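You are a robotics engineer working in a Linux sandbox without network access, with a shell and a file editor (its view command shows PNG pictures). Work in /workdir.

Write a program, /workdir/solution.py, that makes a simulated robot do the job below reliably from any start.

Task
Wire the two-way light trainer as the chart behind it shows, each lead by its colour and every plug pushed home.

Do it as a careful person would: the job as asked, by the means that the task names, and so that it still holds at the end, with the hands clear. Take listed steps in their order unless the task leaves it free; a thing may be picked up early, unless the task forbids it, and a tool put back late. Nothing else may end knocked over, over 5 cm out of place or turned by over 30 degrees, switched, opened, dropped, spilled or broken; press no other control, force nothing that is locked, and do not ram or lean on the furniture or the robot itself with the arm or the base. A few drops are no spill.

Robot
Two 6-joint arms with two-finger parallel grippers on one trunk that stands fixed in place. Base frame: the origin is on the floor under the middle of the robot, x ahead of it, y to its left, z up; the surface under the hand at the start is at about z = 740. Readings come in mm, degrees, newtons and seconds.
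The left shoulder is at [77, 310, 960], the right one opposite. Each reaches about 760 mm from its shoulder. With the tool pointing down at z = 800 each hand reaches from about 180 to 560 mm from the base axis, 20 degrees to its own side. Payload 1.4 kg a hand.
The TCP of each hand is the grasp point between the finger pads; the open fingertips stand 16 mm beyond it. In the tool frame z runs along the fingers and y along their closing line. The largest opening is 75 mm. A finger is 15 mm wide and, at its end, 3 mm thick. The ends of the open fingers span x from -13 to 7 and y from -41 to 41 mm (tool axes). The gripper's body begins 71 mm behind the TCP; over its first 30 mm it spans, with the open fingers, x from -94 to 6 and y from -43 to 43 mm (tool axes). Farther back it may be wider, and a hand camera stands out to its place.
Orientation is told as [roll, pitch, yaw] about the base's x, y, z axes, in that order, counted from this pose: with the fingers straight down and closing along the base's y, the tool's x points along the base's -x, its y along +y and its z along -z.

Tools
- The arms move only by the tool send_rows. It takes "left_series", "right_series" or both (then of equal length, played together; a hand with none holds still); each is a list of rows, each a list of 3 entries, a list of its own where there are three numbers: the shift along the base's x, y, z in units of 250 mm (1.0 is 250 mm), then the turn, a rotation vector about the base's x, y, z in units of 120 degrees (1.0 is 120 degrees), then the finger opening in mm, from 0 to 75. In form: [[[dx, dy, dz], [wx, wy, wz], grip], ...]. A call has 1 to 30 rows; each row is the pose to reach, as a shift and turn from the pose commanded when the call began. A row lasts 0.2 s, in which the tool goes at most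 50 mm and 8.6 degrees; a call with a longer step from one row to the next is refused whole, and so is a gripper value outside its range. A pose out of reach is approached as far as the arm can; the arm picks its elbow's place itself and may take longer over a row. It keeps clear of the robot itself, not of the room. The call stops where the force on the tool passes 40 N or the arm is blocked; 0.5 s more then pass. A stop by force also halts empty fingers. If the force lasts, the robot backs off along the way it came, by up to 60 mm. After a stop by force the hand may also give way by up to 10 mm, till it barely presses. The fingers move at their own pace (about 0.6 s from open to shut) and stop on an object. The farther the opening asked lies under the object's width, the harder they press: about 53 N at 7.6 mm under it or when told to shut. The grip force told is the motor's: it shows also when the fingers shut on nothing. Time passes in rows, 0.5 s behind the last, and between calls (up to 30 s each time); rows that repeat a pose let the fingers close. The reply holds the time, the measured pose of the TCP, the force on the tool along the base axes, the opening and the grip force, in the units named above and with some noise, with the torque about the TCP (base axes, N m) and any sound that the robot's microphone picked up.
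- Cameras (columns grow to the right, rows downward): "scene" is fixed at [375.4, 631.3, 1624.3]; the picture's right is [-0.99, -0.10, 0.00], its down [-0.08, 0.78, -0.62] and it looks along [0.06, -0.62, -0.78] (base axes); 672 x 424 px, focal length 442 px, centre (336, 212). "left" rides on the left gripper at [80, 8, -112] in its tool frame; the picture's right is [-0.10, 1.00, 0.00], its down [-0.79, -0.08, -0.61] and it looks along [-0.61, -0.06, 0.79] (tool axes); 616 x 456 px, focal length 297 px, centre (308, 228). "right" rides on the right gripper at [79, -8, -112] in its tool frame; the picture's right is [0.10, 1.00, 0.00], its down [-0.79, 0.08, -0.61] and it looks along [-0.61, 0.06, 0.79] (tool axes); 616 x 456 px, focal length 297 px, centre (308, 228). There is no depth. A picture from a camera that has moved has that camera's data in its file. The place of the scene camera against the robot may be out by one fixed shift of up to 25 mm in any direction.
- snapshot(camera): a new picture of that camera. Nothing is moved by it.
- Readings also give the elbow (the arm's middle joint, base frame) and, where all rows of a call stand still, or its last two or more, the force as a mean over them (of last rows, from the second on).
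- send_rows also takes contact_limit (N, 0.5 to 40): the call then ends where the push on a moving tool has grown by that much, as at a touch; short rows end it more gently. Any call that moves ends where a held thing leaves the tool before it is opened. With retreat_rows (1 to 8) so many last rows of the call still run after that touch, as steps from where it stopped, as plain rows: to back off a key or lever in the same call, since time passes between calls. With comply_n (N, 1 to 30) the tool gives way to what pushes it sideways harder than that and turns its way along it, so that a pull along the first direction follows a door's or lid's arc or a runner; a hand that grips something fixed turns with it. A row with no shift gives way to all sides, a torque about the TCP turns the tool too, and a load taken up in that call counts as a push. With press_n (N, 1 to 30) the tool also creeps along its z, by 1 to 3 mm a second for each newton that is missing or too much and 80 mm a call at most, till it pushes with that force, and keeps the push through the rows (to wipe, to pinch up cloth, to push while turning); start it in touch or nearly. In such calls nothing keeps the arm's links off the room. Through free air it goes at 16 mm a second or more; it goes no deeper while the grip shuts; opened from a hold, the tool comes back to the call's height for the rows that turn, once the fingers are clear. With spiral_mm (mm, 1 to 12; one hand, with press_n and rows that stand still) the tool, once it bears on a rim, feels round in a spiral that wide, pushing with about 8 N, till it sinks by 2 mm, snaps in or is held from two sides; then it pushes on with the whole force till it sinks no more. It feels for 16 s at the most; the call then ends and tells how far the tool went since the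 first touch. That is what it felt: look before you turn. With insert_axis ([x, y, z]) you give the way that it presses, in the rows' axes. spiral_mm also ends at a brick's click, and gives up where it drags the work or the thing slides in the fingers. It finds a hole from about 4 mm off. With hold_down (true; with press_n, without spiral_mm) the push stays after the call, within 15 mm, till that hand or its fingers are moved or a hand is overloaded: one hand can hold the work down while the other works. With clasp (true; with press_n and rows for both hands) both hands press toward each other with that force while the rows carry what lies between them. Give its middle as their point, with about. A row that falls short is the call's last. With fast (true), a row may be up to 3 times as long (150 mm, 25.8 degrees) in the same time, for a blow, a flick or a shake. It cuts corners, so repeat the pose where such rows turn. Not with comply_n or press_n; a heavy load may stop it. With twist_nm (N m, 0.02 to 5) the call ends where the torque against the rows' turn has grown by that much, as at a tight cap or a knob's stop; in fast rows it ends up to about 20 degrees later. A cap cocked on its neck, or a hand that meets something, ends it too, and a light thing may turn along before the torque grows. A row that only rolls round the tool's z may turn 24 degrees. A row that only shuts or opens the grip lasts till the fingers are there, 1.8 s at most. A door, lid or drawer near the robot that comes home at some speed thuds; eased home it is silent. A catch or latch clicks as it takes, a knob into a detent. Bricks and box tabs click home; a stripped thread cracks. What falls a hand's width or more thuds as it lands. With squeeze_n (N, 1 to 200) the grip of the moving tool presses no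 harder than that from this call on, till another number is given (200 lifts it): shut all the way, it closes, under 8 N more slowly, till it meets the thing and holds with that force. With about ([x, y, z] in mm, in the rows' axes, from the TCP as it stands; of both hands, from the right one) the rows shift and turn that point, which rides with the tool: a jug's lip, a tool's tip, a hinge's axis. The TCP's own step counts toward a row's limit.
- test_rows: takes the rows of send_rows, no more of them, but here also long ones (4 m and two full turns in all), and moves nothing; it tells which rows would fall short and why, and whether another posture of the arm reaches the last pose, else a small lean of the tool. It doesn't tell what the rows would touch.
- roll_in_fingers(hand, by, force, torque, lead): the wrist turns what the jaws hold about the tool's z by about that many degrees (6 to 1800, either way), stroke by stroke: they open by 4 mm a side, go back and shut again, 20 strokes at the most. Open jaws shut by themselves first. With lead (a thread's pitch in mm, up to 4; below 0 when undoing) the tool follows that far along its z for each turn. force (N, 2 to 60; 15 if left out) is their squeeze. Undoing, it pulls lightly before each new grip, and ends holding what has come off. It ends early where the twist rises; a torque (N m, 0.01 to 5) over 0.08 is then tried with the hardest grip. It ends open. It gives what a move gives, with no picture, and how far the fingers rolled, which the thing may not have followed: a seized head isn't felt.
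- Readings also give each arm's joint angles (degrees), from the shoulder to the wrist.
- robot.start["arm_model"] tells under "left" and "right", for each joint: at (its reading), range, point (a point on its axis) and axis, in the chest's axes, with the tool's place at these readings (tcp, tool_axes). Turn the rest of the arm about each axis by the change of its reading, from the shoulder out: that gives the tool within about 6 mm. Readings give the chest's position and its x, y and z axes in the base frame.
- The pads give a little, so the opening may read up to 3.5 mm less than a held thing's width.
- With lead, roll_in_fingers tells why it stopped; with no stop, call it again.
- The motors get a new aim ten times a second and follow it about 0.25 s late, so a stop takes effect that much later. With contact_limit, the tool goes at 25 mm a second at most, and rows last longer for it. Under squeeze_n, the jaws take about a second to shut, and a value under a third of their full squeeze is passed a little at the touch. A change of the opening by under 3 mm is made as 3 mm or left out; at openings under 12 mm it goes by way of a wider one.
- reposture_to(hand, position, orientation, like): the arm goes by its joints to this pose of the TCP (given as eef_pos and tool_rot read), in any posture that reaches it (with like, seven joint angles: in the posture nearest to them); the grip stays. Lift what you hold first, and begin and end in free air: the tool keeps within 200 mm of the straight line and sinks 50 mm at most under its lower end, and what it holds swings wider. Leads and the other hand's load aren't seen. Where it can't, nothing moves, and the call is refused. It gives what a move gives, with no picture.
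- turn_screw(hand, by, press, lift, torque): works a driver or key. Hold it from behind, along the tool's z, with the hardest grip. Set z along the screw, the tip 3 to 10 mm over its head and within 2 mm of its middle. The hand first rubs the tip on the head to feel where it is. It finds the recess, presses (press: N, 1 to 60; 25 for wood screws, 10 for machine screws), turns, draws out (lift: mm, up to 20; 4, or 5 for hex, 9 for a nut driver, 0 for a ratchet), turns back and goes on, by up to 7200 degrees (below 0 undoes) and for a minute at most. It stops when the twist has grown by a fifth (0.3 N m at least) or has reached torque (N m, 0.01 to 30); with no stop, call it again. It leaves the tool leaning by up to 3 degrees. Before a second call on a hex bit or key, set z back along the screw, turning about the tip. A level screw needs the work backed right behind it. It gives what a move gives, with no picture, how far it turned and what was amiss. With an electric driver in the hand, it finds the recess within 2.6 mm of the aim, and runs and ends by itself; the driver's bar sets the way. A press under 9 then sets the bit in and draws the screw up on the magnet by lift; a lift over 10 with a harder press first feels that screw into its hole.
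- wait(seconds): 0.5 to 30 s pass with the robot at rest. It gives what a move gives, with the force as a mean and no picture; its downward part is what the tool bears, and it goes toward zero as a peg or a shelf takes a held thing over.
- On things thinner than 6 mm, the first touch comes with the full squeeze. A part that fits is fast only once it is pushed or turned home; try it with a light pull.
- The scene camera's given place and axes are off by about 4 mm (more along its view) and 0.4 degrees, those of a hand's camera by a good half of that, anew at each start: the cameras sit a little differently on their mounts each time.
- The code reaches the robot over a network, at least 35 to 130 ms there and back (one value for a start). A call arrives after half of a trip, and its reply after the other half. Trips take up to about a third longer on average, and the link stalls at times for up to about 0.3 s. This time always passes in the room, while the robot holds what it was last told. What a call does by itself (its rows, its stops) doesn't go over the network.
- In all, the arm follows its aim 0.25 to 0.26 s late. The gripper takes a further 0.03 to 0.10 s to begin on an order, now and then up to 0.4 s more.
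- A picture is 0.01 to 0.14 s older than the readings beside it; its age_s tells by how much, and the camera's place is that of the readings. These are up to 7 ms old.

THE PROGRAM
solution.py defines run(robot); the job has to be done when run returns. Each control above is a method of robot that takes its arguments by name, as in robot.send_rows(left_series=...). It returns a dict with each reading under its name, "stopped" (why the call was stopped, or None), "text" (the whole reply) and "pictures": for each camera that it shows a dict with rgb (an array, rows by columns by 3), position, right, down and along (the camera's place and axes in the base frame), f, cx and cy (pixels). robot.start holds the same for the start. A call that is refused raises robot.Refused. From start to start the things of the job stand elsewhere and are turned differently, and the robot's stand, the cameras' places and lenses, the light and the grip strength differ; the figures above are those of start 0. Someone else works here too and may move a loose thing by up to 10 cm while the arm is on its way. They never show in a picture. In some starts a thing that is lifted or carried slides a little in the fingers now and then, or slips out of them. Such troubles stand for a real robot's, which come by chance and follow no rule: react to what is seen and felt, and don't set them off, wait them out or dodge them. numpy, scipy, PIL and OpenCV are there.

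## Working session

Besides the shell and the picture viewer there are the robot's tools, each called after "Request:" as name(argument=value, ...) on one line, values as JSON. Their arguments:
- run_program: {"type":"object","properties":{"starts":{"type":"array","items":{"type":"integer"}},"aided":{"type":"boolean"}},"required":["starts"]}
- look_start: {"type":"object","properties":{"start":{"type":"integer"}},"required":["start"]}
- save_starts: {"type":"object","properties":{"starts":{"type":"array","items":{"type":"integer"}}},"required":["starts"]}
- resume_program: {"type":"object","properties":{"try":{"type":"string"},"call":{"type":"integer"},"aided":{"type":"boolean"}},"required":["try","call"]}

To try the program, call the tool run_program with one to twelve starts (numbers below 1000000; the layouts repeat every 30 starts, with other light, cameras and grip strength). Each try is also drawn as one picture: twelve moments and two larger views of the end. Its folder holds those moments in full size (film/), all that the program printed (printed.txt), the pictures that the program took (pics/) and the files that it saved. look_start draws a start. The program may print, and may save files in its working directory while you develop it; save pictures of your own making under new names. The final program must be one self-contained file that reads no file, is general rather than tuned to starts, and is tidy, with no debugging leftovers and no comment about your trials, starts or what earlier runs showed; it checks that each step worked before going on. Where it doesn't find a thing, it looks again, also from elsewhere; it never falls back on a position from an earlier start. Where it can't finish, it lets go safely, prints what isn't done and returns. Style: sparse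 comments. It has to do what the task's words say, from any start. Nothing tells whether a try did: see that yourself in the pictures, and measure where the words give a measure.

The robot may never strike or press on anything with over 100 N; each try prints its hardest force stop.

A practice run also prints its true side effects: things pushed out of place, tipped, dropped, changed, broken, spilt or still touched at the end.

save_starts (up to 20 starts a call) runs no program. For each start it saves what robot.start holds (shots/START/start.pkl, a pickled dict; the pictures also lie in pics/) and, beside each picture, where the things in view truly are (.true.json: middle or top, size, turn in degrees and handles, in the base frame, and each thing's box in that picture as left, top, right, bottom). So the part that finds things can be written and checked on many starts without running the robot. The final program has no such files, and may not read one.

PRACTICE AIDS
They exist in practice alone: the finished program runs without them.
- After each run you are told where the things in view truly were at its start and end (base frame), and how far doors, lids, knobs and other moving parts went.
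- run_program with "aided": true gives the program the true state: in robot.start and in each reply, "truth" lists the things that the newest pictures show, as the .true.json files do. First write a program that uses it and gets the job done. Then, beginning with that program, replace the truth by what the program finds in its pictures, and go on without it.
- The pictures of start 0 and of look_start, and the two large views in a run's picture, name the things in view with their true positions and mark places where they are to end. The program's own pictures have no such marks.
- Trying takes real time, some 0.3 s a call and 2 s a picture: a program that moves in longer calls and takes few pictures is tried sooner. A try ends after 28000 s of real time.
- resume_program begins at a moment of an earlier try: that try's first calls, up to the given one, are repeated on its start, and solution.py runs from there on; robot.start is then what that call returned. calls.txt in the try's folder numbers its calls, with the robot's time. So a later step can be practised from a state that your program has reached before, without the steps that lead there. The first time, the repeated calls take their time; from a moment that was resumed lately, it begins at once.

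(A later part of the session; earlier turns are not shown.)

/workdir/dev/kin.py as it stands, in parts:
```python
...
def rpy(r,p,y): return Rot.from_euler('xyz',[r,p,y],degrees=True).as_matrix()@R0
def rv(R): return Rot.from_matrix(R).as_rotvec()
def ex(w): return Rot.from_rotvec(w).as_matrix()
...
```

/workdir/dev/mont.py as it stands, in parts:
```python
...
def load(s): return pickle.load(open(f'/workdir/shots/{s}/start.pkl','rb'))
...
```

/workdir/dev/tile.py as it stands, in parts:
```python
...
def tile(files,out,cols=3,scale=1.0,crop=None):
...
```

View /workdir/dev/t.png

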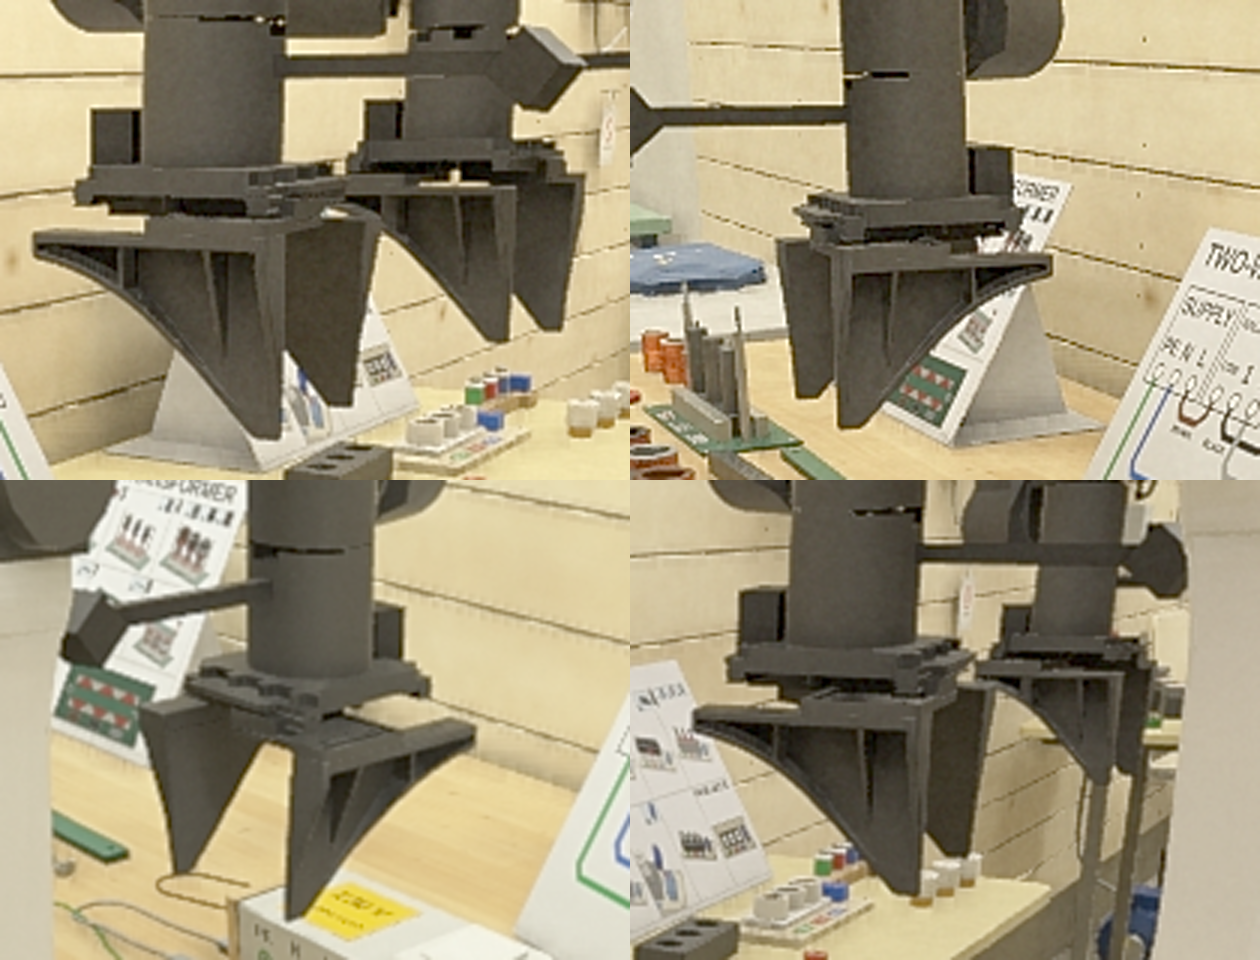

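```bash
cd /workdir; cat > dev/face0.py <<'E'
import sys; sys.path.insert(0,'/workdir/dev')
from kin import *; import cv2, pickle
PITCH,GROUP=36.,126.
SOCK=np.array([-((j//3-1.5)*GROUP+(j%3-1)*PITCH) for j in range(12)])
LABELS='PE N L COM 1 2 1 2 COM L N PE'.split()
def arc(x,z,a,b,t0,t1): 
    t=np.radians(np.linspace(t0,t1,12)); return list(zip(x+a*np.cos(t),z+b*np.sin(t)))
GLYPH={'N':[[(-3.8,15.8),(-3.8,26.2),(3.8,15.8),(3.8,26.2)]],'L':[[(-2.8,26.2),(-2.8,16),(4,16)]],
 '1':[[(-2.8,24.3),(.4,26.2),(.4,16)],[(-2.9,16),(3.4,16)]],
 '2':[arc(0,23.5,2.9,2.8,170,-35)+[(-3.1,16.8),(-3.1,16),(3.3,16)]],
 'PE':[[(-8,16),(-8,25.8)]+arc(-4.2,23.1,2.7,2.7,90,-90)+[(-8,20.4)],[(8.6,25.8),(2.4,25.8),(2.4,16.2),(8.8,16.2)],[(2.4,21),(8.2,21)]],
 'COM':[arc(-9.2,21,3.5,3.7,40,320),arc(-.4,21,3.5,3.7,0,360),[(6,17.2),(6,24.8),(9.3,17.2),(12.6,24.8),(12.6,17.2)]]}
HALF,TOP,BOT,CELL=270,42,-42,12
def template():
    k=8; im=np.full(((TOP-BOT)*k,2*HALF*k),160,np.uint8)
    def px(u,v): return (int(round((u+HALF)*k-.5)),int(round((TOP-v)*k-.5)))
    def box(u0,v0,u1,v1,c): cv2.rectangle(im,px(u0,v0),px(u1,v1),c,-1)
    box(-HALF,TOP,HALF,34,240)
    for g in range(4):
        u=(g-1.5)*GROUP; box(u-60,-19,u+60,-35.5,50); w=(21,39,50,14)[g]; box(u-w,-23,u+w,-31.5,100)
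    for u in (-GROUP,0,GROUP): box(u-.5,34,u+.5,-38,50)
    for y,l in zip(SOCK,LABELS):
        for r,c in ((8.4,40),(4.8,160),(2.7,45)): cv2.circle(im,px(-y,0),int(round(r*k)),c,-1)
        for st in GLYPH[l]: cv2.polylines(im,[np.array([px(u-y,v) for u,v in st])],False,35,int(k*(1.5 if l=='COM' else 2)))
    return im.astype(np.float32)
T8=template()
class Level:
    def __init__(s,k,blur):
        s.k,s.blur=k,blur
        T=cv2.resize(T8,None,fx=k/8,fy=k/8,interpolation=cv2.INTER_AREA); s.T=cv2.GaussianBlur(T,(0,0),np.hypot(blur,.45)*k)
        y,z=np.meshgrid(HALF-(np.arange(T.shape[1])+.5)/k,TOP-(np.arange(T.shape[0])+.5)/k); s.X=np.stack([0*y,y,z],-1).astype(np.float32)
        gz,gy=np.gradient(s.T); s.g=np.stack([-gy*k,-gz*k],-1); s.use=((np.abs(y)<252)&(z>-37.5)&(z<40)).astype(np.float32)
LV=[Level(1,2.5),Level(1,1.2),Level(2,.5)]
def proj(R,p,X,f=296.8,c=(308,228)):
    q=(X-p.astype(X.dtype))@R.T.astype(X.dtype); z=np.maximum(q[...,2:],1); return q[...,:2]/z*np.float32(f)+np.float32(c)
def rect(im,R,p,L,**k):
    uv=proj(R,p,L.X,**k).astype(np.float32); return cv2.remap(im,uv[...,0],uv[...,1],cv2.INTER_LINEAR)
def cells(a,n): 
    h,w=a.shape[:2]; return a.reshape(h//n,n,w//n,n,-1).transpose(0,2,1,3,4).reshape(-1,n*n,a.size//(h*w))
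def refine(g,free,R,p,sig=(30,4),levels=(0,0,0,1,1,2,2),**k):
    acc=np.zeros(6); W0=np.diag([1/sig[0]**2]*3+[1/np.radians(sig[1])**2]*3)
    for li in levels:
        L=LV[li]; n=CELL*L.k
        V=(rect(free,R,p,L,**k)>.99).astype(np.float32); I=rect(g,R,p,L,**k)
        bv=cv2.GaussianBlur(V,(0,0),L.blur*L.k); I=cv2.GaussianBlur(I*V,(0,0),L.blur*L.k)/np.maximum(bv,1e-3)
        w=cells((bv>.9)*L.use,n); cnt=w.sum(1,keepdims=True)+1e-6
        def cen(a): a=cells(a,n); return (a-(a*w).sum(1,keepdims=True)/cnt)*w
        i,t,gr=cen(I),cen(L.T),cen(L.g)
        tt=(t*t).sum((1,2))+1e-6; ii=(i*i).sum((1,2))+1e-6; ncc=(i*t).sum((1,2))/np.sqrt(tt*ii); gain=np.sqrt(ii/tt)
        has=(cnt[:,0,0]>n*n*.4)&(tt/cnt[:,0,0]>100)
        if has.sum()<10: return R,p,0,0,None
        r=i/gain[:,None,None]-t
        med=np.median(gain[has])
        wt=has*(ncc>(.3,.5,.6)[li])*(gain>.35*med)*(gain<2.5*med)/(tt*(1.06-ncc))*6
        gr=gr-t*((gr*t).sum(1,keepdims=True)/tt[:,None,None])
        H=np.einsum('cni,cnj->cij',gr,gr)*wt[:,None,None]; b=-np.einsum('cni,cn->ci',gr,r[...,0])*wt[:,None]
        X=cells(L.X,n).mean(1).astype(float); ray=X-p
        D=np.concatenate([np.broadcast_to(np.eye(3),(len(X),3,3)),np.cross(np.eye(3)[None],ray[:,None]).transpose(0,2,1)],2)
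        Jc=D[:,1:]-ray[:,1:,None]/ray[:,:1,None]*D[:,:1]
        A=np.einsum('cia,cij,cjb->ab',Jc,H,Jc); d=np.linalg.solve(A+W0,np.einsum('cia,ci->a',Jc,b)-W0@acc); acc+=d
        p=p-d[:3]; R=R@ex(d[3:])
    return R,p,np.mean(ncc[has]>.75),int((ncc[has]>.75).sum()),np.linalg.inv(A+W0)
def shift(g,free,R,p,ry=60,rz=40,**k):
    L=LV[1]; y,z=np.meshgrid(np.arange(HALF+ry,-HALF-ry,-1.)-.5,np.arange(TOP+rz,BOT-rz,-1.)-.5)
    uv=proj(R,p,np.stack([0*y,y,z],-1).astype(np.float32),**k)
    V=(cv2.remap(free,uv[...,0],uv[...,1],cv2.INTER_LINEAR)>.99).astype(np.float32); I=cv2.remap(g,uv[...,0],uv[...,1],cv2.INTER_LINEAR)
    def band(I,V):
        b=lambda s:cv2.GaussianBlur(I*V,(0,0),s)/(cv2.GaussianBlur(V,(0,0),s)+1e-3)
        d=b(2.5)-b(9); return d/np.sqrt(cv2.GaussianBlur(d*d*V,(0,0),12)+25)*V
    c=cv2.matchTemplate(band(I,V),band(L.T,L.use),cv2.TM_CCORR); _,m,_,(a,b)=cv2.minMaxLoc(c)
    return p+np.array([0,a-ry,b-rz]),m
FINGER=np.array([[8,0,16],[8,3,16],[-4,0,16],[-4,3,16],[8,7,-8],[-20,0,-8],[-20,7,-8],[8,27,-52],[8,26,-66],[8,0,-66],[-52,0,-52],[-52,27,-52],[-94,27,-66],[-94,0,-66.]])
def freemask(M,p,opening,grow=6):
    m=np.zeros((456,616),np.uint8)
    parts=[F*[1,sg,1]+[0,sg*opening/2,0] for sg in (1,-1) for F in (FINGER[:7],FINGER[4:])]
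    parts.append(np.array([[x,y,z] for x in (8,-94) for y in (-46,46) for z in (-64,-100)],float))
    for P in parts: cv2.fillConvexPoly(m,cv2.convexHull(proj(M,p,P).round().astype(np.int32)),1)
    return 1-cv2.dilate(m,np.ones((2*grow+1,)*2,np.uint8)).astype(np.float32)
def grey(rgb): return rgb[...,:2].min(-1).astype(np.float32)
def camR(c): return Rot.from_matrix(np.array([c['right'],c['down'],c['along']])).as_matrix()
E
cat > dev/an3.py <<'E'
from face0 import *
import time
np.set_printoptions(precision=2,suppress=True,linewidth=160)
out={}
for st,guess in ((0,(470,-60,-2)),(1,(500,-150,-5)),(2,(500,-50,-5))):
    L=pickle.load(open(f'/workdir/runs/005_start{st}/log.pkl','rb')); rows=[]; ims=[]
    last=None
    for t,r,k in L:
        if t!='snap': last=r; continue
        h=k['c']; c=r['pictures'][h]; Rc=camR(c); Rt=rpy(*last[h+'_tool_rot']); pt=np.array(last[h+'_eef_pos'])
        free=freemask(Rc@Rt,Rt.T@(c['position']-pt),last[h+'_opening']); g=grey(c['rgb'])
        best=None; t0=time.time()
        cand=[(dx,dyaw) for dx in (-40,-20,0,20,40) for dyaw in (-8,-4,0,4,8)] if not rows or len(rows)==28 else [(dx,dyaw) for dx in (-10,10) for dyaw in (-3,3)]
        for dx,dyaw in cand:
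            Rf=ex([0,0,np.radians(guess[2]+dyaw)]); pf=np.array([guess[0]+dx,guess[1],780])
            R=Rc@Rf; p=Rf.T@(c['position']-pf); p,m=shift(g,free,R,p,ry=100)
            if best is None or m>best[0]: best=(m,R,p)
        R,p,q,n,C=refine(g,free,best[1],best[2]); R,p,q,n,C=refine(g,free,R,p)
        Rf=Rc.T@R; pf=c['position']-Rf@p
        if q>.6: guess=(pf[0],pf[1],np.degrees(rv(Rf))[2])
        if len(rows)<4 or q<.8: print(st,h,len(rows),'q %.2f'%q,n,pf,np.degrees(rv(Rf)),np.sqrt(np.diag(C))*[1,1,1,57,57,57] if C is not None else '','%.1f'%(time.time()-t0))
        rows.append(dict(h=h,R=R,p=p,q=q,n=n,C=C,Rc=Rc,pc=c['position'],j=np.array(last[h+'_joint angles'])[J],Rt=Rt,pt=pt,I=rect(g,R,p,LV[2]),V=rect(free,R,p,LV[2])))
    out[st]=rows
pickle.dump(out,open('/workdir/dev/an3.pkl','wb'))
rows=[r for v in out.values() for r in v if r['q']>.8]
A=sum(r['I']*(r['V']>.99) for r in rows)/sum((r['V']>.99)+1e-6 for r in rows); A=A*160/np.median(A)
v=np.vstack([np.dstack([A]*3),np.dstack([LV[2].T]*3),np.dstack([A,LV[2].T,A])]); cv2.imwrite('/workdir/dev/t.png',cv2.resize(v,None,fx=1.8,fy=1.8,interpolation=cv2.INTER_CUBIC))
E
cd dev; python3 an3.py
```

```text
0 right 0 q 0.93 203 [460.89 -68.3  776.54] [1.02 1.13 2.44] [0.13 0.08 0.16 0.01 0.05 0.01] 0.7
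0 right 1 q 0.98 132 [455.65 -68.58 775.83] [1.12 2.15 1.91] [0.25 0.15 0.24 0.02 0.05 0.02] 0.3
0 right 2 q 0.94 209 [459.83 -67.66 771.7 ] [0.38 2.22 2.33] [0.15 0.12 0.22 0.01 0.06 0.02] 0.3
0 right 3 q 0.97 170 [460.37 -68.73 771.3 ] [0.42 2.55 2.33] [0.21 0.17 0.26 0.02 0.06 0.02] 0.3
0 right 4 q 0.34 40 [458.22  38.31 778.73] [-1.23  2.81 -0.  ] [1.23 0.85 0.96 0.08 0.11 0.08] 0.3
0 right 7 q 0.44 73 [469.17 -66.7  764.63] [-1.33  2.93 -1.02] [0.6  0.33 0.44 0.04 0.12 0.05] 0.4
0 right 12 q 0.38 20 [ 457.58 -105.17  775.79] [0.63 0.79 1.94] [2.17 3.03 0.66 0.46 0.33 0.42] 0.4
0 right 19 q 0.47 28 [ 461.88 -103.59  781.78] [1.49 0.37 1.8 ] [1.78 0.63 0.84 0.21 0.22 0.18] 0.4
0 left 29 q 0.45 53 [456.17 -75.29 791.34] [-0.37 -2.4  -4.25] [0.41 0.36 0.38 0.04 0.13 0.05] 0.3
0 left 46 q 0.43 9 [471.04 -29.15 768.49] [2.21 0.15 1.44] [2.98 5.18 3.69 0.78 0.61 0.49] 0.3
0 left 47 q 0.61 39 [454.14 -67.02 785.51] [-1.47 -0.15 -3.7 ] [0.6  0.28 0.77 0.1  0.07 0.04] 0.4
1 right 0 q 0.95 146 [ 522.46 -172.49  780.11] [-1.72 -0.63 -0.43] [0.2  0.17 0.31 0.02 0.08 0.03] 0.9
1 right 1 q 0.98 62 [ 523.01 -174.36  779.4 ] [-2.48 -0.68  0.05] [0.54 0.96 0.65 0.09 0.14 0.13] 0.3
1 right 2 q 0.96 170 [ 522.73 -169.39  786.99] [-1.45 -1.53 -0.15] [0.2  0.15 0.36 0.01 0.07 0.02] 0.3
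1 right 3 q 0.93 111 [ 524.45 -167.99  789.66] [-1.12 -1.46  0.24] [0.33 0.36 0.46 0.03 0.09 0.05] 0.3
1 left 34 q 0.09 5 [ 522.55 -270.79  764.33] [ 1.82 -8.54 -2.82] [20.   22.19 17.85  1.5   1.62  1.37] 0.3
1 left 39 q 0.00 0 [512.85 -89.05 765.02] [ 0.32 -0.33 -4.04]  0.1
1 left 44 q 0.18 8 [540.24 -67.37 754.31] [3.01 2.81 1.86] [3.98 0.9  2.02 0.19 0.51 0.29] 0.3
1 left 45 q 0.38 20 [ 519.05 -128.32  771.24] [1.04 0.97 0.65] [3.55 1.29 1.96 0.34 0.38 0.27] 0.3
1 left 46 q 0.00 0 [526.72 -96.77 773.  ] [ 0.   -0.    3.34]  0.1
1 left 48 q 0.08 4 [490.43 -61.51 792.34] [-3.8  -5.92 -5.63] [5.52 3.73 3.14 0.52 0.81 0.41] 0.3
2 right 0 q 0.93 169 [526.   -23.96 782.62] [ 1.5  -0.   -2.95] [0.21 0.12 0.26 0.02 0.06 0.02] 0.6
2 right 1 q 0.79 26 [535.32 -29.26 783.06] [ 0.95 -0.81 -3.38] [2.36 1.6  1.79 0.15 0.21 0.19] 0.3
2 right 2 q 0.95 172 [523.13 -21.84 783.92] [ 1.99 -1.13 -2.91] [0.21 0.18 0.37 0.02 0.08 0.02] 0.5
2 right 3 q 0.96 111 [519.36 -23.41 781.29] [ 1.69 -0.65 -2.97] [0.44 0.35 0.5  0.04 0.1  0.04] 0.5
2 right 4 q 0.29 19 [536.26 -96.6  779.34] [ 1.64  2.07 -1.38] [4.11 1.59 1.54 0.23 0.59 0.4 ] 0.4
2 right 12 q 0.34 19 [ 539.81 -106.75  777.12] [-3.29 -2.3  -7.88] [5.76 3.72 1.74 0.51 0.82 0.59] 0.3
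2 right 16 q 0.24 13 [ 526.15 -114.94  787.47] [-2.79 -4.92 -4.84] [5.06 1.97 3.43 0.46 0.6  0.28] 0.5
2 right 19 q 0.32 23 [ 535.85 -108.37  775.67] [-2.94 -1.71 -5.98] [2.53 0.39 0.83 0.17 0.34 0.16] 0.4
2 right 20 q 0.74 64 [532.14 -30.47 776.03] [-0.76 -0.04 -3.25] [0.51 0.35 0.55 0.09 0.06 0.05] 0.4
2 right 21 q 0.77 92 [538.47 -34.89 778.38] [-0.4  -0.41 -3.47] [0.47 0.25 0.44 0.05 0.05 0.04] 0.5
2 left 31 q 0.27 30 [ 543.97 -135.44  787.14] [-0.84 -0.26  0.67] [2.65 2.17 1.81 0.17 0.27 0.2 ] 0.3
2 left 38 q 0.78 83 [513.41 -38.28 789.39] [-3.09 -3.09  0.55] [0.61 0.43 0.78 0.04 0.16 0.06] 0.3
2 left 39 q 0.39 21 [527.75  10.09 791.71] [ 0.46 -5.49  1.17] [2.06 2.48 0.66 0.41 0.29 0.33] 0.5
2 left 46 q 0.22 16 [522.4   49.53 798.52] [-2.07 -4.82 -2.39] [2.5  1.08 1.24 0.24 0.27 0.26] 0.4[ WARN:0@57.909] global loadsave.cpp:1063 imwrite_ Unsupported depth image for selected encoder is fallbacked to CV_8U.
```

View /workdir/dev/t.png

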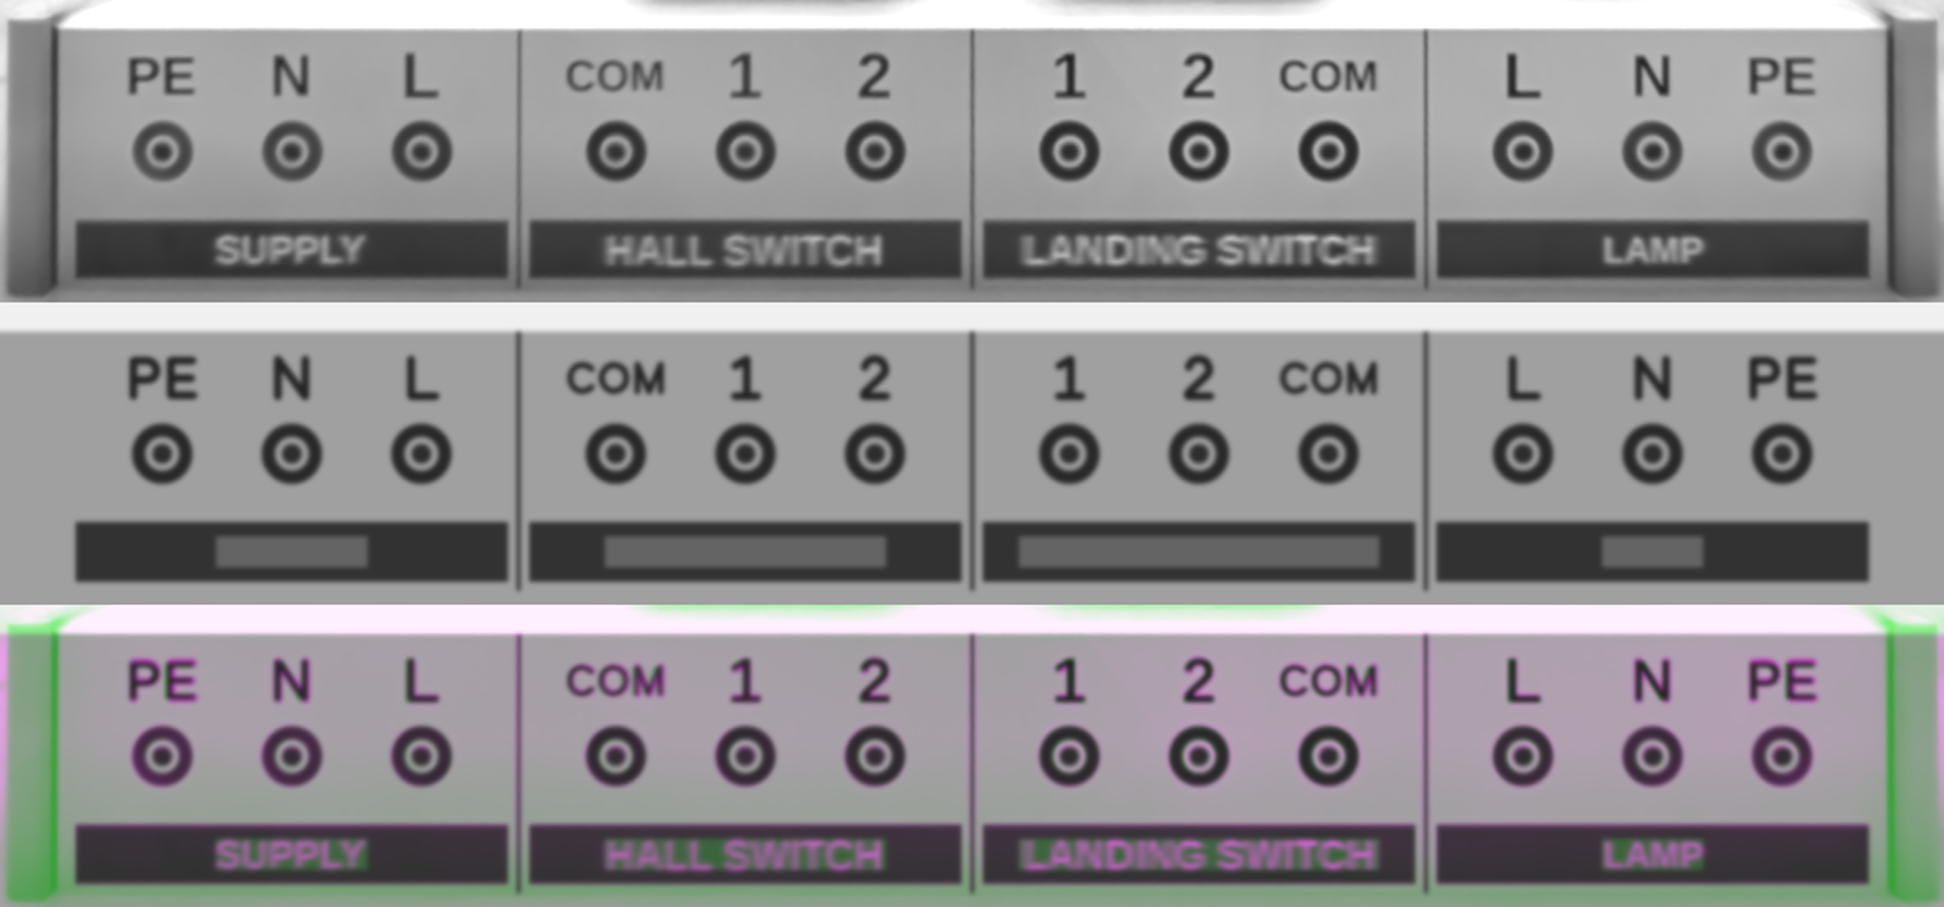

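```bash
cd /workdir/dev; cat > an4.py <<'E'
from face0 import *
from scipy.optimize import least_squares
np.set_printoptions(precision=2,suppress=True,linewidth=170)
D=pickle.load(open('an3.pkl','rb'))
def gravity(K,q):
    R=np.eye(3); t=np.zeros(3); A=[];P=[]
    for i in range(6):
        A.append(R@K.ax[i]); P.append(R@K.pt[i]+t)
        Ri=ex(K.ax[i]*np.radians(q[i]-K.q0[i])); t=t+R@(K.pt[i]-Ri@K.pt[i]); R=R@Ri
    tcp=R@K.tcp+t; Rt=R@K.R
    C=[P[0],(P[1]+P[2])/2,(P[2]+P[3])/2,(P[3]+P[4])/2,(P[4]+P[5])/2,tcp+Rt@[-40,0,-90]]; m=[0,1.3,1.0,.45,.4,.7]
    return np.array([sum(np.cross((C[k]-P[i])/1000,[0,0,-9.81*m[k]])@A[i] for k in range(i,6)) for i in range(6)])
for st,rows in D.items():
    start=pickle.load(open(f'/workdir/shots/{st}/start.pkl','rb')); K={h:Kin(start,h) for h in ('left','right')}
    prev={}
    for r in rows:
        r['q2']=K[r['h']].ik(r['pt'],r['Rt'],r['j']); r['tau']=gravity(K[r['h']],r['q2']); r['dir']=np.tanh((r['q2']-prev.get(r['h'],r['q2']))/1.); prev[r['h']]=r['q2']
    rows=[r for i,r in enumerate(rows) if r['q']>.8 and r['n']>80 and not 23<=i<28]
    for model in ('mount','off','off+grav','off+grav+lash','off+grav+lash+sign'):
        def res(x,raw=False):
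            Rf=ex([0,0,np.radians(x[3])]); out=[]
            for r in rows:
                a=x[5:35] if r['h']=='left' else x[35:65]
                dq=a[6:12]*('off' in model)+a[12:18]*r['tau']*('grav' in model)+a[18:24]*r['dir']*('lash' in model)+a[24:30]*np.tanh(r['tau']/.1)*('sign' in model)
                p,R=K[r['h']].fk(r['q2']+dq)
                M=r['Rc']@r['Rt']; pm=r['Rt'].T@(r['pc']-r['pt'])
                Rc=M@ex(np.radians(a[3:6]))@R.T; pc=p+R@(pm+a[:3])
                # residual at the point 200 mm along the view
                Rm=r['R']@Rf.T; pmm=Rf@(r['p']*x[4])+x[:3]
                out.append(np.r_[(pc+200*Rc[2])-(pmm+200*Rm[2]),np.degrees(rv(Rc.T@Rm))])
            out=np.array(out)
            if raw: return out
            pri=np.r_[[3]*3,[.3]*3,[3]*6,[1]*6,[1]*6,[1]*6]
            return np.r_[(out*[1,1,1,3,3,3]).ravel(),x[5:]/np.tile(pri,2),(x[2]-780)/1]
        s=least_squares(res,np.r_[500,-50,780,0,1,np.zeros(60)],max_nfev=12); o=res(s.x,True)
        print(st,model,len(rows),'rms',o.std(0),'face',s.x[:4],'scale %.4f'%s.x[4])
        if model in('off+grav+lash+sign',):
            print(s.x[5:35].reshape(5,6)); print(s.x[35:].reshape(5,6))
E
time python3 an4.py
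```

```text
0 mount 28 rms [1.29 1.85 2.01 0.5  0.67 0.34] face [470.3  -73.31 780.63   0.07] scale 1.0010
0 off 28 rms [0.88 1.04 1.44 0.27 0.27 0.15] face [472.47 -70.48 778.74   0.28] scale 1.0052
0 off+grav 28 rms [0.78 0.88 1.26 0.23 0.23 0.15] face [470.91 -73.19 779.17  -0.1 ] scale 1.0015
0 off+grav+lash 28 rms [0.44 0.65 1.06 0.2  0.22 0.08] face [471.24 -70.22 779.27   0.09] scale 0.9986
0 off+grav+lash+sign 28 rms [0.45 0.62 1.07 0.2  0.21 0.08] face [471.29 -69.79 779.2    0.14] scale 0.9989
[[-1.61 -0.89  0.37  0.27  0.32 -0.  ]
 [-0.91 -0.2  -5.15 -0.58 -1.82  1.17]
 [ 0.    0.01  1.31  0.15  0.28 -0.  ]
 [-0.14 -0.05  0.07 -0.09 -0.02  0.01]
 [ 0.   -0.02 -0.57 -0.6   0.23 -0.02]]
[[-3.78  1.45 -0.14  0.11  0.33  0.  ]
 [ 0.8  -0.63  0.04 -0.91  2.52  2.33]
 [ 0.    0.09  0.    0.25 -0.23  0.04]
 [-0.2  -0.08 -0.04 -0.05 -0.1  -0.04]
 [-0.   -0.07  0.    0.05  0.14  0.4 ]]
1 mount 33 rms [1.43 1.59 2.4  0.81 1.11 0.29] face [ 521.98 -171.29  780.58   -0.05] scale 1.0109
1 off 33 rms [0.82 1.14 1.6  0.29 0.27 0.12] face [ 520.6  -169.62  778.4    -0.26] scale 1.0042
1 off+grav 33 rms [0.65 1.   1.4  0.24 0.26 0.12] face [ 518.03 -174.18  778.96   -0.86] scale 0.9991
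1 off+grav+lash 33 rms [0.5  0.74 1.27 0.22 0.26 0.09] face [ 518.65 -172.14  778.98   -0.72] scale 0.9969
1 off+grav+lash+sign 33 rms [0.48 0.71 1.27 0.22 0.25 0.09] face [ 518.65 -171.74  778.95   -0.68] scale 0.9968
[[-3.19  3.4  -1.76  0.11  0.16  0.07]
 [ 0.5  -0.17 -5.48 -1.56 -0.13 -0.6 ]
 [ 0.   -0.01  1.44  0.29  0.25 -0.  ]
 [-0.07 -0.11  0.02 -0.05  0.    0.03]
 [ 0.   -0.02 -0.61 -0.61  0.3  -0.02]]
[[ 0.08  1.49  0.64 -0.29  0.27  0.03]
 [-1.29 -0.84  0.17 -0.87 -2.51 -0.1 ]
 [ 0.    0.1   0.09  0.33 -0.21  0.05]
 [-0.18 -0.06 -0.03  0.01 -0.06 -0.02]
 [ 0.   -0.09  0.02  0.48  0.1   0.46]]
2 mount 27 rms [3.42 1.98 2.39 1.14 1.15 0.36] face [523.71 -29.4  781.12  -0.99] scale 1.0048
2 off 27 rms [0.91 0.7  0.67 0.16 0.28 0.16] face [514.3  -17.72 779.18   0.32] scale 1.0081
2 off+grav 27 rms [0.85 0.68 0.58 0.15 0.22 0.15] face [512.78 -17.45 779.79   0.4 ] scale 1.0068
2 off+grav+lash 27 rms [0.72 0.42 0.48 0.12 0.23 0.1 ] face [512.23 -16.14 779.85   0.49] scale 1.0040
2 off+grav+lash+sign 27 rms [0.67 0.36 0.46 0.11 0.21 0.09] face [512.26 -16.12 779.81   0.5 ] scale 1.0039
[[ 0.29 -0.26  2.04 -0.01  0.04 -0.02]
 [-0.96 -0.28  1.34  2.22 -0.55 -0.77]
 [ 0.    0.09 -0.41  0.86 -0.07 -0.  ]
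 [-0.14 -0.03 -0.    0.   -0.1  -0.03]
 [-0.   -0.03  0.15  1.42  0.26 -0.04]]
[[-0.67  1.89 -1.52  0.09  0.3   0.07]
 [ 0.73 -0.44  0.27  0.51  0.16 -3.02]
 [-0.    0.05 -0.03  0.38 -0.13  0.01]
 [-0.18 -0.08 -0.03 -0.03 -0.04 -0.  ]
 [-0.   -0.05  0.03  0.46  0.14  0.11]]
real	0m44.856s
user	0m51.313s
sys	0m0.307s
```

```bash
cd /workdir/dev; cat > an5.py <<'E'
from face0 import *
import json
rows=[]
for s in range(0,40,2):
    st=pickle.load(open(f'/workdir/shots/{s}/start.pkl','rb')); tiles={}
    for cam in ('left','right'):
        im=st['pictures'][cam]['rgb']
        for t in json.load(open(f'/workdir/shots/{s}/pics/000_{cam}.true.json'))['things']:
            if 'plug' in t['name'] and 'box' in t:
                b=t['box']; a=(b[2]-b[0])*(b[3]-b[1]); n=t['name'].split()[0]
                if a>tiles.get(n,(0,))[0]:
                    tiles[n]=(a,cv2.getRectSubPix(im,(64,32),((b[0]+b[2])/2,(b[1]+b[3])/2)))
    rows.append(np.hstack([tiles.get(n,(0,np.zeros((32,64,3),np.uint8)))[1] for n in ('green','blue','orange','brown','grey','black')]))
im=np.hstack([np.vstack(rows[:10]),np.vstack(rows[10:])])
cv2.imwrite('t.png',cv2.resize(im[:,:,::-1],None,fx=2.2,fy=2.2,interpolation=cv2.INTER_CUBIC))
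E
python3 an5.py
```

```text
(no output)
```

View /workdir/dev/t.png

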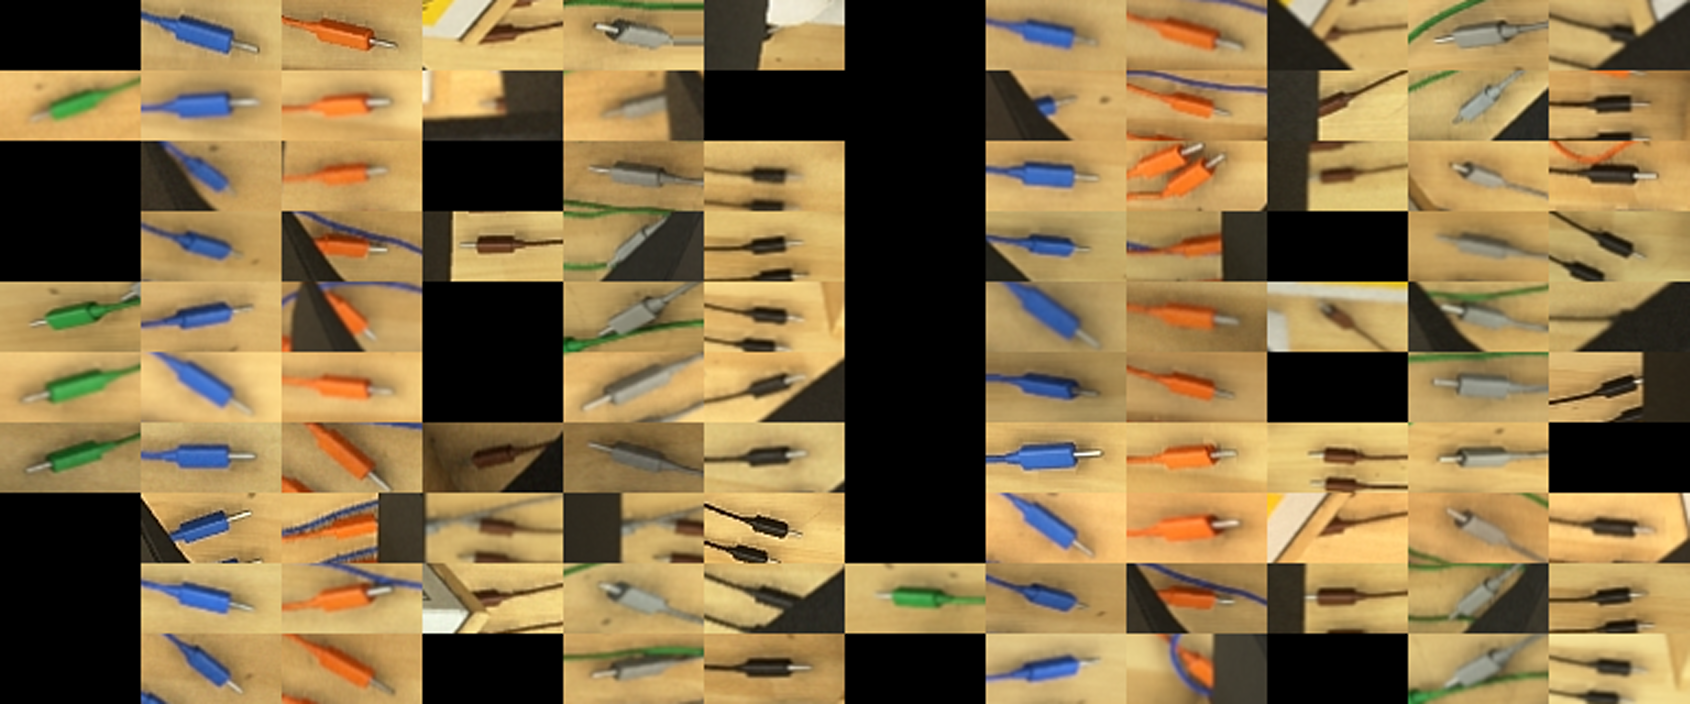

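```bash
cd /workdir/dev; cat > an6.py <<'E'
exec(open('an4.py').read().split('for st,rows in D.items():')[0])
for st,rows in D.items():
    start=pickle.load(open(f'/workdir/shots/{st}/start.pkl','rb')); K={h:Kin(start,h) for h in ('left','right')}
    for r in rows:
        r['q2']=K[r['h']].ik(r['pt'],r['Rt'],r['j']); r['tau']=gravity(K[r['h']],r['q2'])
    rows=[r for i,r in enumerate(rows) if r['q']>.8 and r['n']>80 and not 23<=i<28]
    face={0:(471.3,-70,779.5,.1),1:(518.6,-172,779.5,-.5),2:(512.3,-16.2,779.5,.5)}[st]
    Rf=ex([0,0,np.radians(face[3])])
    if st==1: continue
    for r in sorted(rows,key=lambda r:(r['h'],r['tau'][3])):
        M=r['Rc']@r['Rt']; pm=r['Rt'].T@(r['pc']-r['pt'])
        Rm=r['R']@Rf.T; pc=Rf@r['p']+face[:3]; R=Rm.T@M
        q=K[r['h']].ik(pc-R@pm,R,r['q2']); d=q-r['q2']
        print(st,r['h'][0],r['n'],'tau',r['tau'][1:5],'dq',d,'pitchsum %.2f'%(d[1]+d[2]+d[3]))
E
python3 an6.py
```

```text
0 l 169 tau [12.61  5.12  0.12 -0.21] dq [-1.07  0.96 -0.64 -0.01 -1.72  1.29] pitchsum 0.30
0 l 127 tau [12.28  5.26  0.18 -0.15] dq [-1.11  0.55 -0.01 -0.33 -1.61  1.24] pitchsum 0.21
0 l 210 tau [12.83  5.15  0.23 -0.11] dq [-0.91  0.72 -1.81 -0.25 -1.5   1.29] pitchsum -1.34
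0 l 101 tau [8.69 5.   0.27 0.06] dq [-0.52 -0.43  1.07 -1.49 -1.37  1.54] pitchsum -0.85
0 l 150 tau [11.55  5.38  0.33 -0.03] dq [-1.    0.28  0.49 -0.67 -1.29  1.17] pitchsum 0.11
0 l 167 tau [ 6.37  5.13  0.33 -0.05] dq [-0.6  -0.25  0.53 -1.04 -1.64  1.33] pitchsum -0.75
0 l 107 tau [10.49  5.33  0.34 -0.1 ] dq [-0.54  0.4   0.3  -0.59 -1.39  1.39] pitchsum 0.11
0 l 135 tau [11.67  5.38  0.45 -0.19] dq [-0.81  0.62 -0.15 -0.12 -1.79  1.09] pitchsum 0.36
0 l 198 tau [12.5   5.49  0.46 -0.02] dq [-0.9  -0.15  1.18 -1.12 -1.4   1.23] pitchsum -0.09
0 l 168 tau [10.96  5.46  0.47 -0.19] dq [-1.    0.39  0.28 -0.53 -1.63  1.17] pitchsum 0.14
0 l 147 tau [11.47  5.44  0.5  -0.17] dq [-1.12  0.52 -0.11 -0.13 -1.87  1.01] pitchsum 0.29
0 l 183 tau [10.21  5.25  0.55 -0.08] dq [-1.03  0.15  0.37 -0.58 -1.61  1.06] pitchsum -0.06
0 l 168 tau [ 6.47  4.97  0.8  -0.15] dq [-0.75  0.07  0.12 -0.34 -1.84  1.08] pitchsum -0.15
0 l 157 tau [ 8.67  5.21  0.86 -0.04] dq [-0.6   0.18  0.24 -0.4  -1.42  1.17] pitchsum 0.02
0 r 169 tau [11.08  5.15  0.15 -0.15] dq [ 0.5   0.88 -1.36 -0.48  2.73  2.26] pitchsum -0.96
0 r 125 tau [ 7.76  5.04  0.31 -0.08] dq [ 0.82  0.04 -0.45 -0.98  1.94  2.26] pitchsum -1.38
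0 r 132 tau [ 6.28  4.88  0.37 -0.13] dq [ 1.22  0.21 -0.76 -0.53  2.15  2.8 ] pitchsum -1.09
0 r 147 tau [7.29 5.09 0.38 0.04] dq [ 0.75  0.41 -0.75 -0.65  2.77  2.14] pitchsum -0.99
0 r 148 tau [8.07 5.16 0.39 0.07] dq [ 0.5   0.4  -0.66 -0.74  2.97  2.17] pitchsum -1.00
0 r 101 tau [6.24 5.07 0.44 0.1 ] dq [ 0.83  0.19 -0.89 -0.49  2.47  2.57] pitchsum -1.19
0 r 170 tau [ 8.32  5.28  0.47 -0.12] dq [ 0.68  0.67 -1.22 -0.32  2.72  2.43] pitchsum -0.87
0 r 147 tau [ 4.91  4.93  0.58 -0.19] dq [ 0.6   0.15 -1.25  0.15  2.25  2.3 ] pitchsum -0.96
0 r 157 tau [ 4.28  5.32  0.6  -0.1 ] dq [ 0.66  0.23 -1.08 -0.25  2.06  2.41] pitchsum -1.09
0 r 154 tau [ 8.05  4.95  0.63 -0.07] dq [ 0.67  0.02 -0.75 -0.34  2.32  2.23] pitchsum -1.06
0 r 209 tau [ 7.8   5.15  0.65 -0.15] dq [ 0.42  0.15 -0.91 -0.16  2.45  2.03] pitchsum -0.92
0 r 203 tau [7.5  5.02 0.74 0.08] dq [ 0.86 -0.01 -0.76 -0.22  2.52  2.4 ] pitchsum -1.00
0 r 171 tau [ 8.43  5.52  0.8  -0.01] dq [ 0.68  0.27 -0.89 -0.28  2.76  2.22] pitchsum -0.90
0 r 202 tau [ 7.26  5.5   0.86 -0.02] dq [ 0.82  0.16 -0.84 -0.18  2.57  2.11] pitchsum -0.85
2 l 129 tau [12.52  5.14  0.11 -0.2 ] dq [-1.    0.34  1.31  1.8  -0.26 -0.82] pitchsum 3.45
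2 l 119 tau [6.75 4.94 0.18 0.12] dq [-0.53  0.51  0.06  2.77 -0.37 -0.34] pitchsum 3.34
2 l 169 tau [12.93  5.25  0.3  -0.11] dq [-1.01 -1.64  5.19  0.49 -0.93 -0.37] pitchsum 4.04
2 l 108 tau [11.69  5.38  0.32 -0.02] dq [-1.11  0.93 -0.27  3.15 -0.19 -0.95] pitchsum 3.81
2 l 103 tau [10.42  5.32  0.35 -0.09] dq [-0.89  1.27 -0.85  3.71 -0.54 -0.83] pitchsum 4.13
2 l 100 tau [ 6.76  4.93  0.36 -0.01] dq [-0.61  0.47  0.04  2.91 -0.47 -0.48] pitchsum 3.42
2 l 105 tau [11.51  5.37  0.41 -0.19] dq [-1.06  1.34 -1.12  3.98 -0.95 -1.06] pitchsum 4.21
2 l 143 tau [12.4   5.52  0.46 -0.02] dq [-1.01  1.36 -1.32  3.92 -0.51 -0.82] pitchsum 3.96
2 l 111 tau [11.07  5.47  0.47 -0.18] dq [-1.26  1.37 -1.16  3.93 -0.82 -0.97] pitchsum 4.14
2 l 111 tau [11.51  5.45  0.5  -0.17] dq [-1.42  1.35 -1.42  4.3  -1.13 -1.24] pitchsum 4.23
2 l 139 tau [10.27  5.28  0.56 -0.08] dq [-1.28  1.12 -1.02  3.96 -0.93 -1.07] pitchsum 4.06
2 l 102 tau [ 6.42  4.99  0.81 -0.15] dq [-0.93  1.01 -0.37  3.15 -0.97 -0.96] pitchsum 3.79
2 l 91 tau [ 8.62  5.24  0.86 -0.04] dq [-1.03  1.15 -1.06  4.29 -0.9  -0.87] pitchsum 4.37
2 r 125 tau [11.06  5.17  0.16 -0.15] dq [ 0.69  0.7  -1.1   1.27  0.23 -2.96] pitchsum 0.87
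2 r 116 tau [ 7.78  5.06  0.31 -0.08] dq [ 1.21 -0.22  0.08  0.8  -0.15 -2.73] pitchsum 0.67
2 r 98 tau [5.29 4.91 0.35 0.08] dq [ 1.09 -0.42  0.08  1.44 -0.22 -2.85] pitchsum 1.10
2 r 89 tau [7.35 5.06 0.36 0.04] dq [ 0.88  0.22 -0.4   1.08  0.35 -3.13] pitchsum 0.90
2 r 97 tau [8.02 5.15 0.39 0.07] dq [ 0.94  0.3  -0.46  1.06  0.64 -2.8 ] pitchsum 0.90
2 r 81 tau [6.11 5.04 0.44 0.1 ] dq [ 0.9  -0.38 -0.03  1.13  0.17 -2.65] pitchsum 0.72
2 r 111 tau [ 8.31  5.29  0.48 -0.12] dq [ 0.71  0.21 -0.55  1.36  0.1  -2.92] pitchsum 1.02
2 r 135 tau [ 4.22  5.29  0.59 -0.11] dq [ 1.19  0.03 -0.3   1.21  0.02 -2.53] pitchsum 0.94
2 r 123 tau [ 4.95  4.96  0.59 -0.19] dq [ 0.96  0.11 -0.6   1.56  0.02 -2.79] pitchsum 1.07
2 r 172 tau [ 7.78  5.12  0.63 -0.15] dq [ 0.66  0.2  -0.77  1.77  0.02 -3.03] pitchsum 1.20
2 r 136 tau [ 8.11  4.95  0.63 -0.06] dq [ 0.96 -0.09 -0.3   1.41  0.17 -2.72] pitchsum 1.02
2 r 169 tau [7.59 5.06 0.75 0.08] dq [ 1.1  -0.31 -0.03  1.2   0.37 -2.75] pitchsum 0.86
2 r 160 tau [ 8.39  5.52  0.8  -0.01] dq [ 0.75  0.01 -0.22  1.24  0.28 -3.  ] pitchsum 1.03
2 r 206 tau [ 7.27  5.52  0.87 -0.03] dq [ 1.15 -0.08  0.    1.01  0.46 -2.89] pitchsum 0.94
```

```bash
cd /workdir/dev; cat > an7.py <<'E'
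from face0 import *
from scipy.optimize import least_squares
np.set_printoptions(precision=2,suppress=True,linewidth=170)
V0=np.array([[-36,0,-29],[-6,0,12.5],[0,0,15],[7.5,.2,13],[7.3,2.3,14],[5,7,-3],[4.2,27,-52],[6,25.5,-61.5]],float)
SEG=[(0,1),(1,2),(3,4),(4,5),(5,6),(6,7)]; NS=[12,2,1,6,14,3]
def pts(V,op):
    A=[];B=[]
    for sg in (1,-1):
        W=V*[1,sg,1]+[0,sg*op/2,0]
        for (a,b),n in zip(SEG,NS):
            for t in (np.arange(n)+.5)/n*.9+.05: A.append(W[a]+t*(W[b]-W[a])); B.append((W[b]-W[a])*sg)
    return np.array(A),np.array(B)
def edges(g,M,p,V,op,rng):
    A,B=pts(V,op); u=proj(M,p,A); t=proj(M,p,A+B*.01)-u; t/=np.linalg.norm(t,axis=1)[:,None]; n=np.c_[t[:,1],-t[:,0]]
    s=np.arange(-rng-1,rng+1.01,.25); S=(u[:,None]+s[None,:,None]*n[:,None]).astype(np.float32)
    I=cv2.remap(g,S[...,0],S[...,1],cv2.INTER_LINEAR); d=I[:,8:]-I[:,:-8]; k=d.argmax(1)
    return u+s[4:-4][k][:,None]*n,n,d.max(1)>25
data=[]
for s in range(40):
    st=pickle.load(open(f'/workdir/shots/{s}/start.pkl','rb'))
    for h in ('left','right'):
        c=st['pictures'][h]; Rt=rpy(*st[h+'_tool_rot']); data.append([cv2.GaussianBlur(c['rgb'].max(-1).astype(np.float32),(0,0),.7),camR(c)@Rt,Rt.T@(c['position']-st[h+'_eef_pos']),st[h+'_opening'],np.zeros(6),c['rgb']])
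V=V0.copy()
def r1(x,d,E,V):
    A,_=pts(V,d[3]); return ((proj(d[1]@ex(np.radians(x[3:])),d[2]+x[:3],A)-E[0])*E[1]).sum(1)*E[2]
for it in range(5):
    Es=[]
    for d in data:
        for rng in ((14,6,3) if it<2 else (3,)):
            x=d[4]; E=edges(d[0],d[1]@ex(np.radians(x[3:])),d[2]+x[:3],V,d[3],rng)
            d[4]=least_squares(lambda x:np.r_[r1(x,d,E,V)/.5,x[:3]/2.5,x[3:]/.25],x,loss='soft_l1',max_nfev=8).x
        Es.append(E)
    X=np.array([d[4] for d in data]); m=X.mean(0)
    for d in data: d[4]=d[4]-m
    s=least_squares(lambda v:np.r_[np.concatenate([r1(d[4],d,E,v.reshape(-1,3))/.5 for d,E in zip(data,Es)]),((v.reshape(-1,3)-V0)/[2,2,4]).ravel(),v.reshape(-1,3)[:3,1]*100],V.ravel(),loss='soft_l1',max_nfev=6); V=s.x.reshape(-1,3)
    print(it,'mean',m,'sd',X.std(0),'med res',np.median(np.abs(s.fun[:-27]))*.5,np.mean([E[2].mean() for E in Es]))
print(V.round(2).tolist()); print(np.array([d[4] for d in data[:6]]))
print(np.median(s.fun[:-27].reshape(40,2,-1),0)*.5)
out=[]
for d in data[:4]:
    im=cv2.resize(d[5][:,:,::-1],None,fx=2,fy=2,interpolation=cv2.INTER_CUBIC); x=d[4]
    for u in proj(d[1]@ex(np.radians(x[3:])),d[2]+x[:3],pts(V,d[3])[0]): cv2.circle(im,tuple(np.round(u*2+.5).astype(int)),1,(255,0,255),-1)
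    out.append(im[330:720,120:1120])
cv2.imwrite('t.png',np.vstack([np.hstack(out[:2]),np.hstack(out[2:])]))
E
time python3 an7.py
```

```text
0 mean [ 0.2   0.18 -0.24  0.14  0.18  0.05] sd [2.23 2.79 2.44 0.87 0.19 0.64] med res 0.9400720729332803 0.9601973684210527
1 mean [ 0.04  0.38  0.1   0.1  -0.08 -0.01] sd [2.2  1.36 2.46 0.35 0.16 0.11] med res 0.8198699249371346 0.8661184210526315
2 mean [ 0.05  0.37  0.19  0.09  0.03 -0.01] sd [2.2  1.4  2.47 0.38 0.16 0.06] med res 0.8180253206344087 0.8766447368421053
3 mean [ 0.21  0.36 -0.31  0.1   0.02 -0.01] sd [2.19 1.37 2.52 0.28 0.16 0.11] med res 0.8740094496653575 0.8975328947368422
4 mean [-0.11  0.43 -0.15  0.05 -0.08 -0.01] sd [2.14 1.28 2.49 0.16 0.15 0.11] med res 0.4806019100135432 0.5754934210526316
[[11.86, -0.12, 46.47], [-14.12, 0.0, 7.06], [-0.14, 0.0, 16.22], [15.2, -7.44, 26.27], [5.81, 3.22, 17.61], [4.27, 9.27, -7.69], [5.99, 26.57, -55.22], [4.23, 31.21, -45.86]]
[[ 0.39 -1.12  0.98 -0.13  0.01  0.08]
 [-3.42 -0.41  0.48  0.08  0.17 -0.12]
 [ 0.84  1.41 -0.65 -0.04 -0.04  0.09]
 [ 1.67 -0.49  0.68 -0.05  0.08  0.02]
 [ 0.97 -1.4  -0.37 -0.21 -0.12  0.04]
 [-0.41  0.44 -1.4   0.14  0.06 -0.05]]
[[ 0.    0.    0.    0.    0.    0.    0.    0.    0.    0.    0.    0.   -0.59 -1.03  0.    0.97  1.    1.15  1.27  1.33  1.47  1.23  1.18  1.14  1.05  1.    1.01
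   0.82  0.79  0.74  0.64  0.53  0.42  0.89  2.5   0.    0.    0.    0.    0.    0.    0.    0.    0.    0.    0.    0.    0.    0.    0.    1.45  0.59  0.   -0.86
  -0.81 -0.73 -0.73 -0.65 -0.71 -0.44 -0.46 -0.52 -0.51 -0.6  -0.58 -0.66 -0.73 -0.73 -0.75 -0.81 -0.79 -0.83 -0.83  0.    0.    0.  ]
 [ 0.    0.    0.    0.    0.    0.    0.    0.    0.    0.    0.    0.   -0.61 -1.35  0.    0.72  0.82  0.8   0.79  0.88  0.93  0.88  0.79  0.82  0.83  0.8   0.78
   0.78  0.77  0.77  0.7   0.69  0.68  0.68  0.63  0.    0.    0.    0.    0.    0.    0.    0.    0.    0.    0.    0.    0.    0.    0.    1.42  1.09  0.   -0.88
  -0.83 -0.75 -0.59 -0.54 -0.46 -0.29 -0.33 -0.47 -0.53 -0.56 -0.72 -0.77 -0.89 -0.98 -1.13 -1.18 -1.35 -1.16  0.13  0.    0.    0.  ]]
real	0m33.446s
user	0m34.301s
sys	0m0.458s
```

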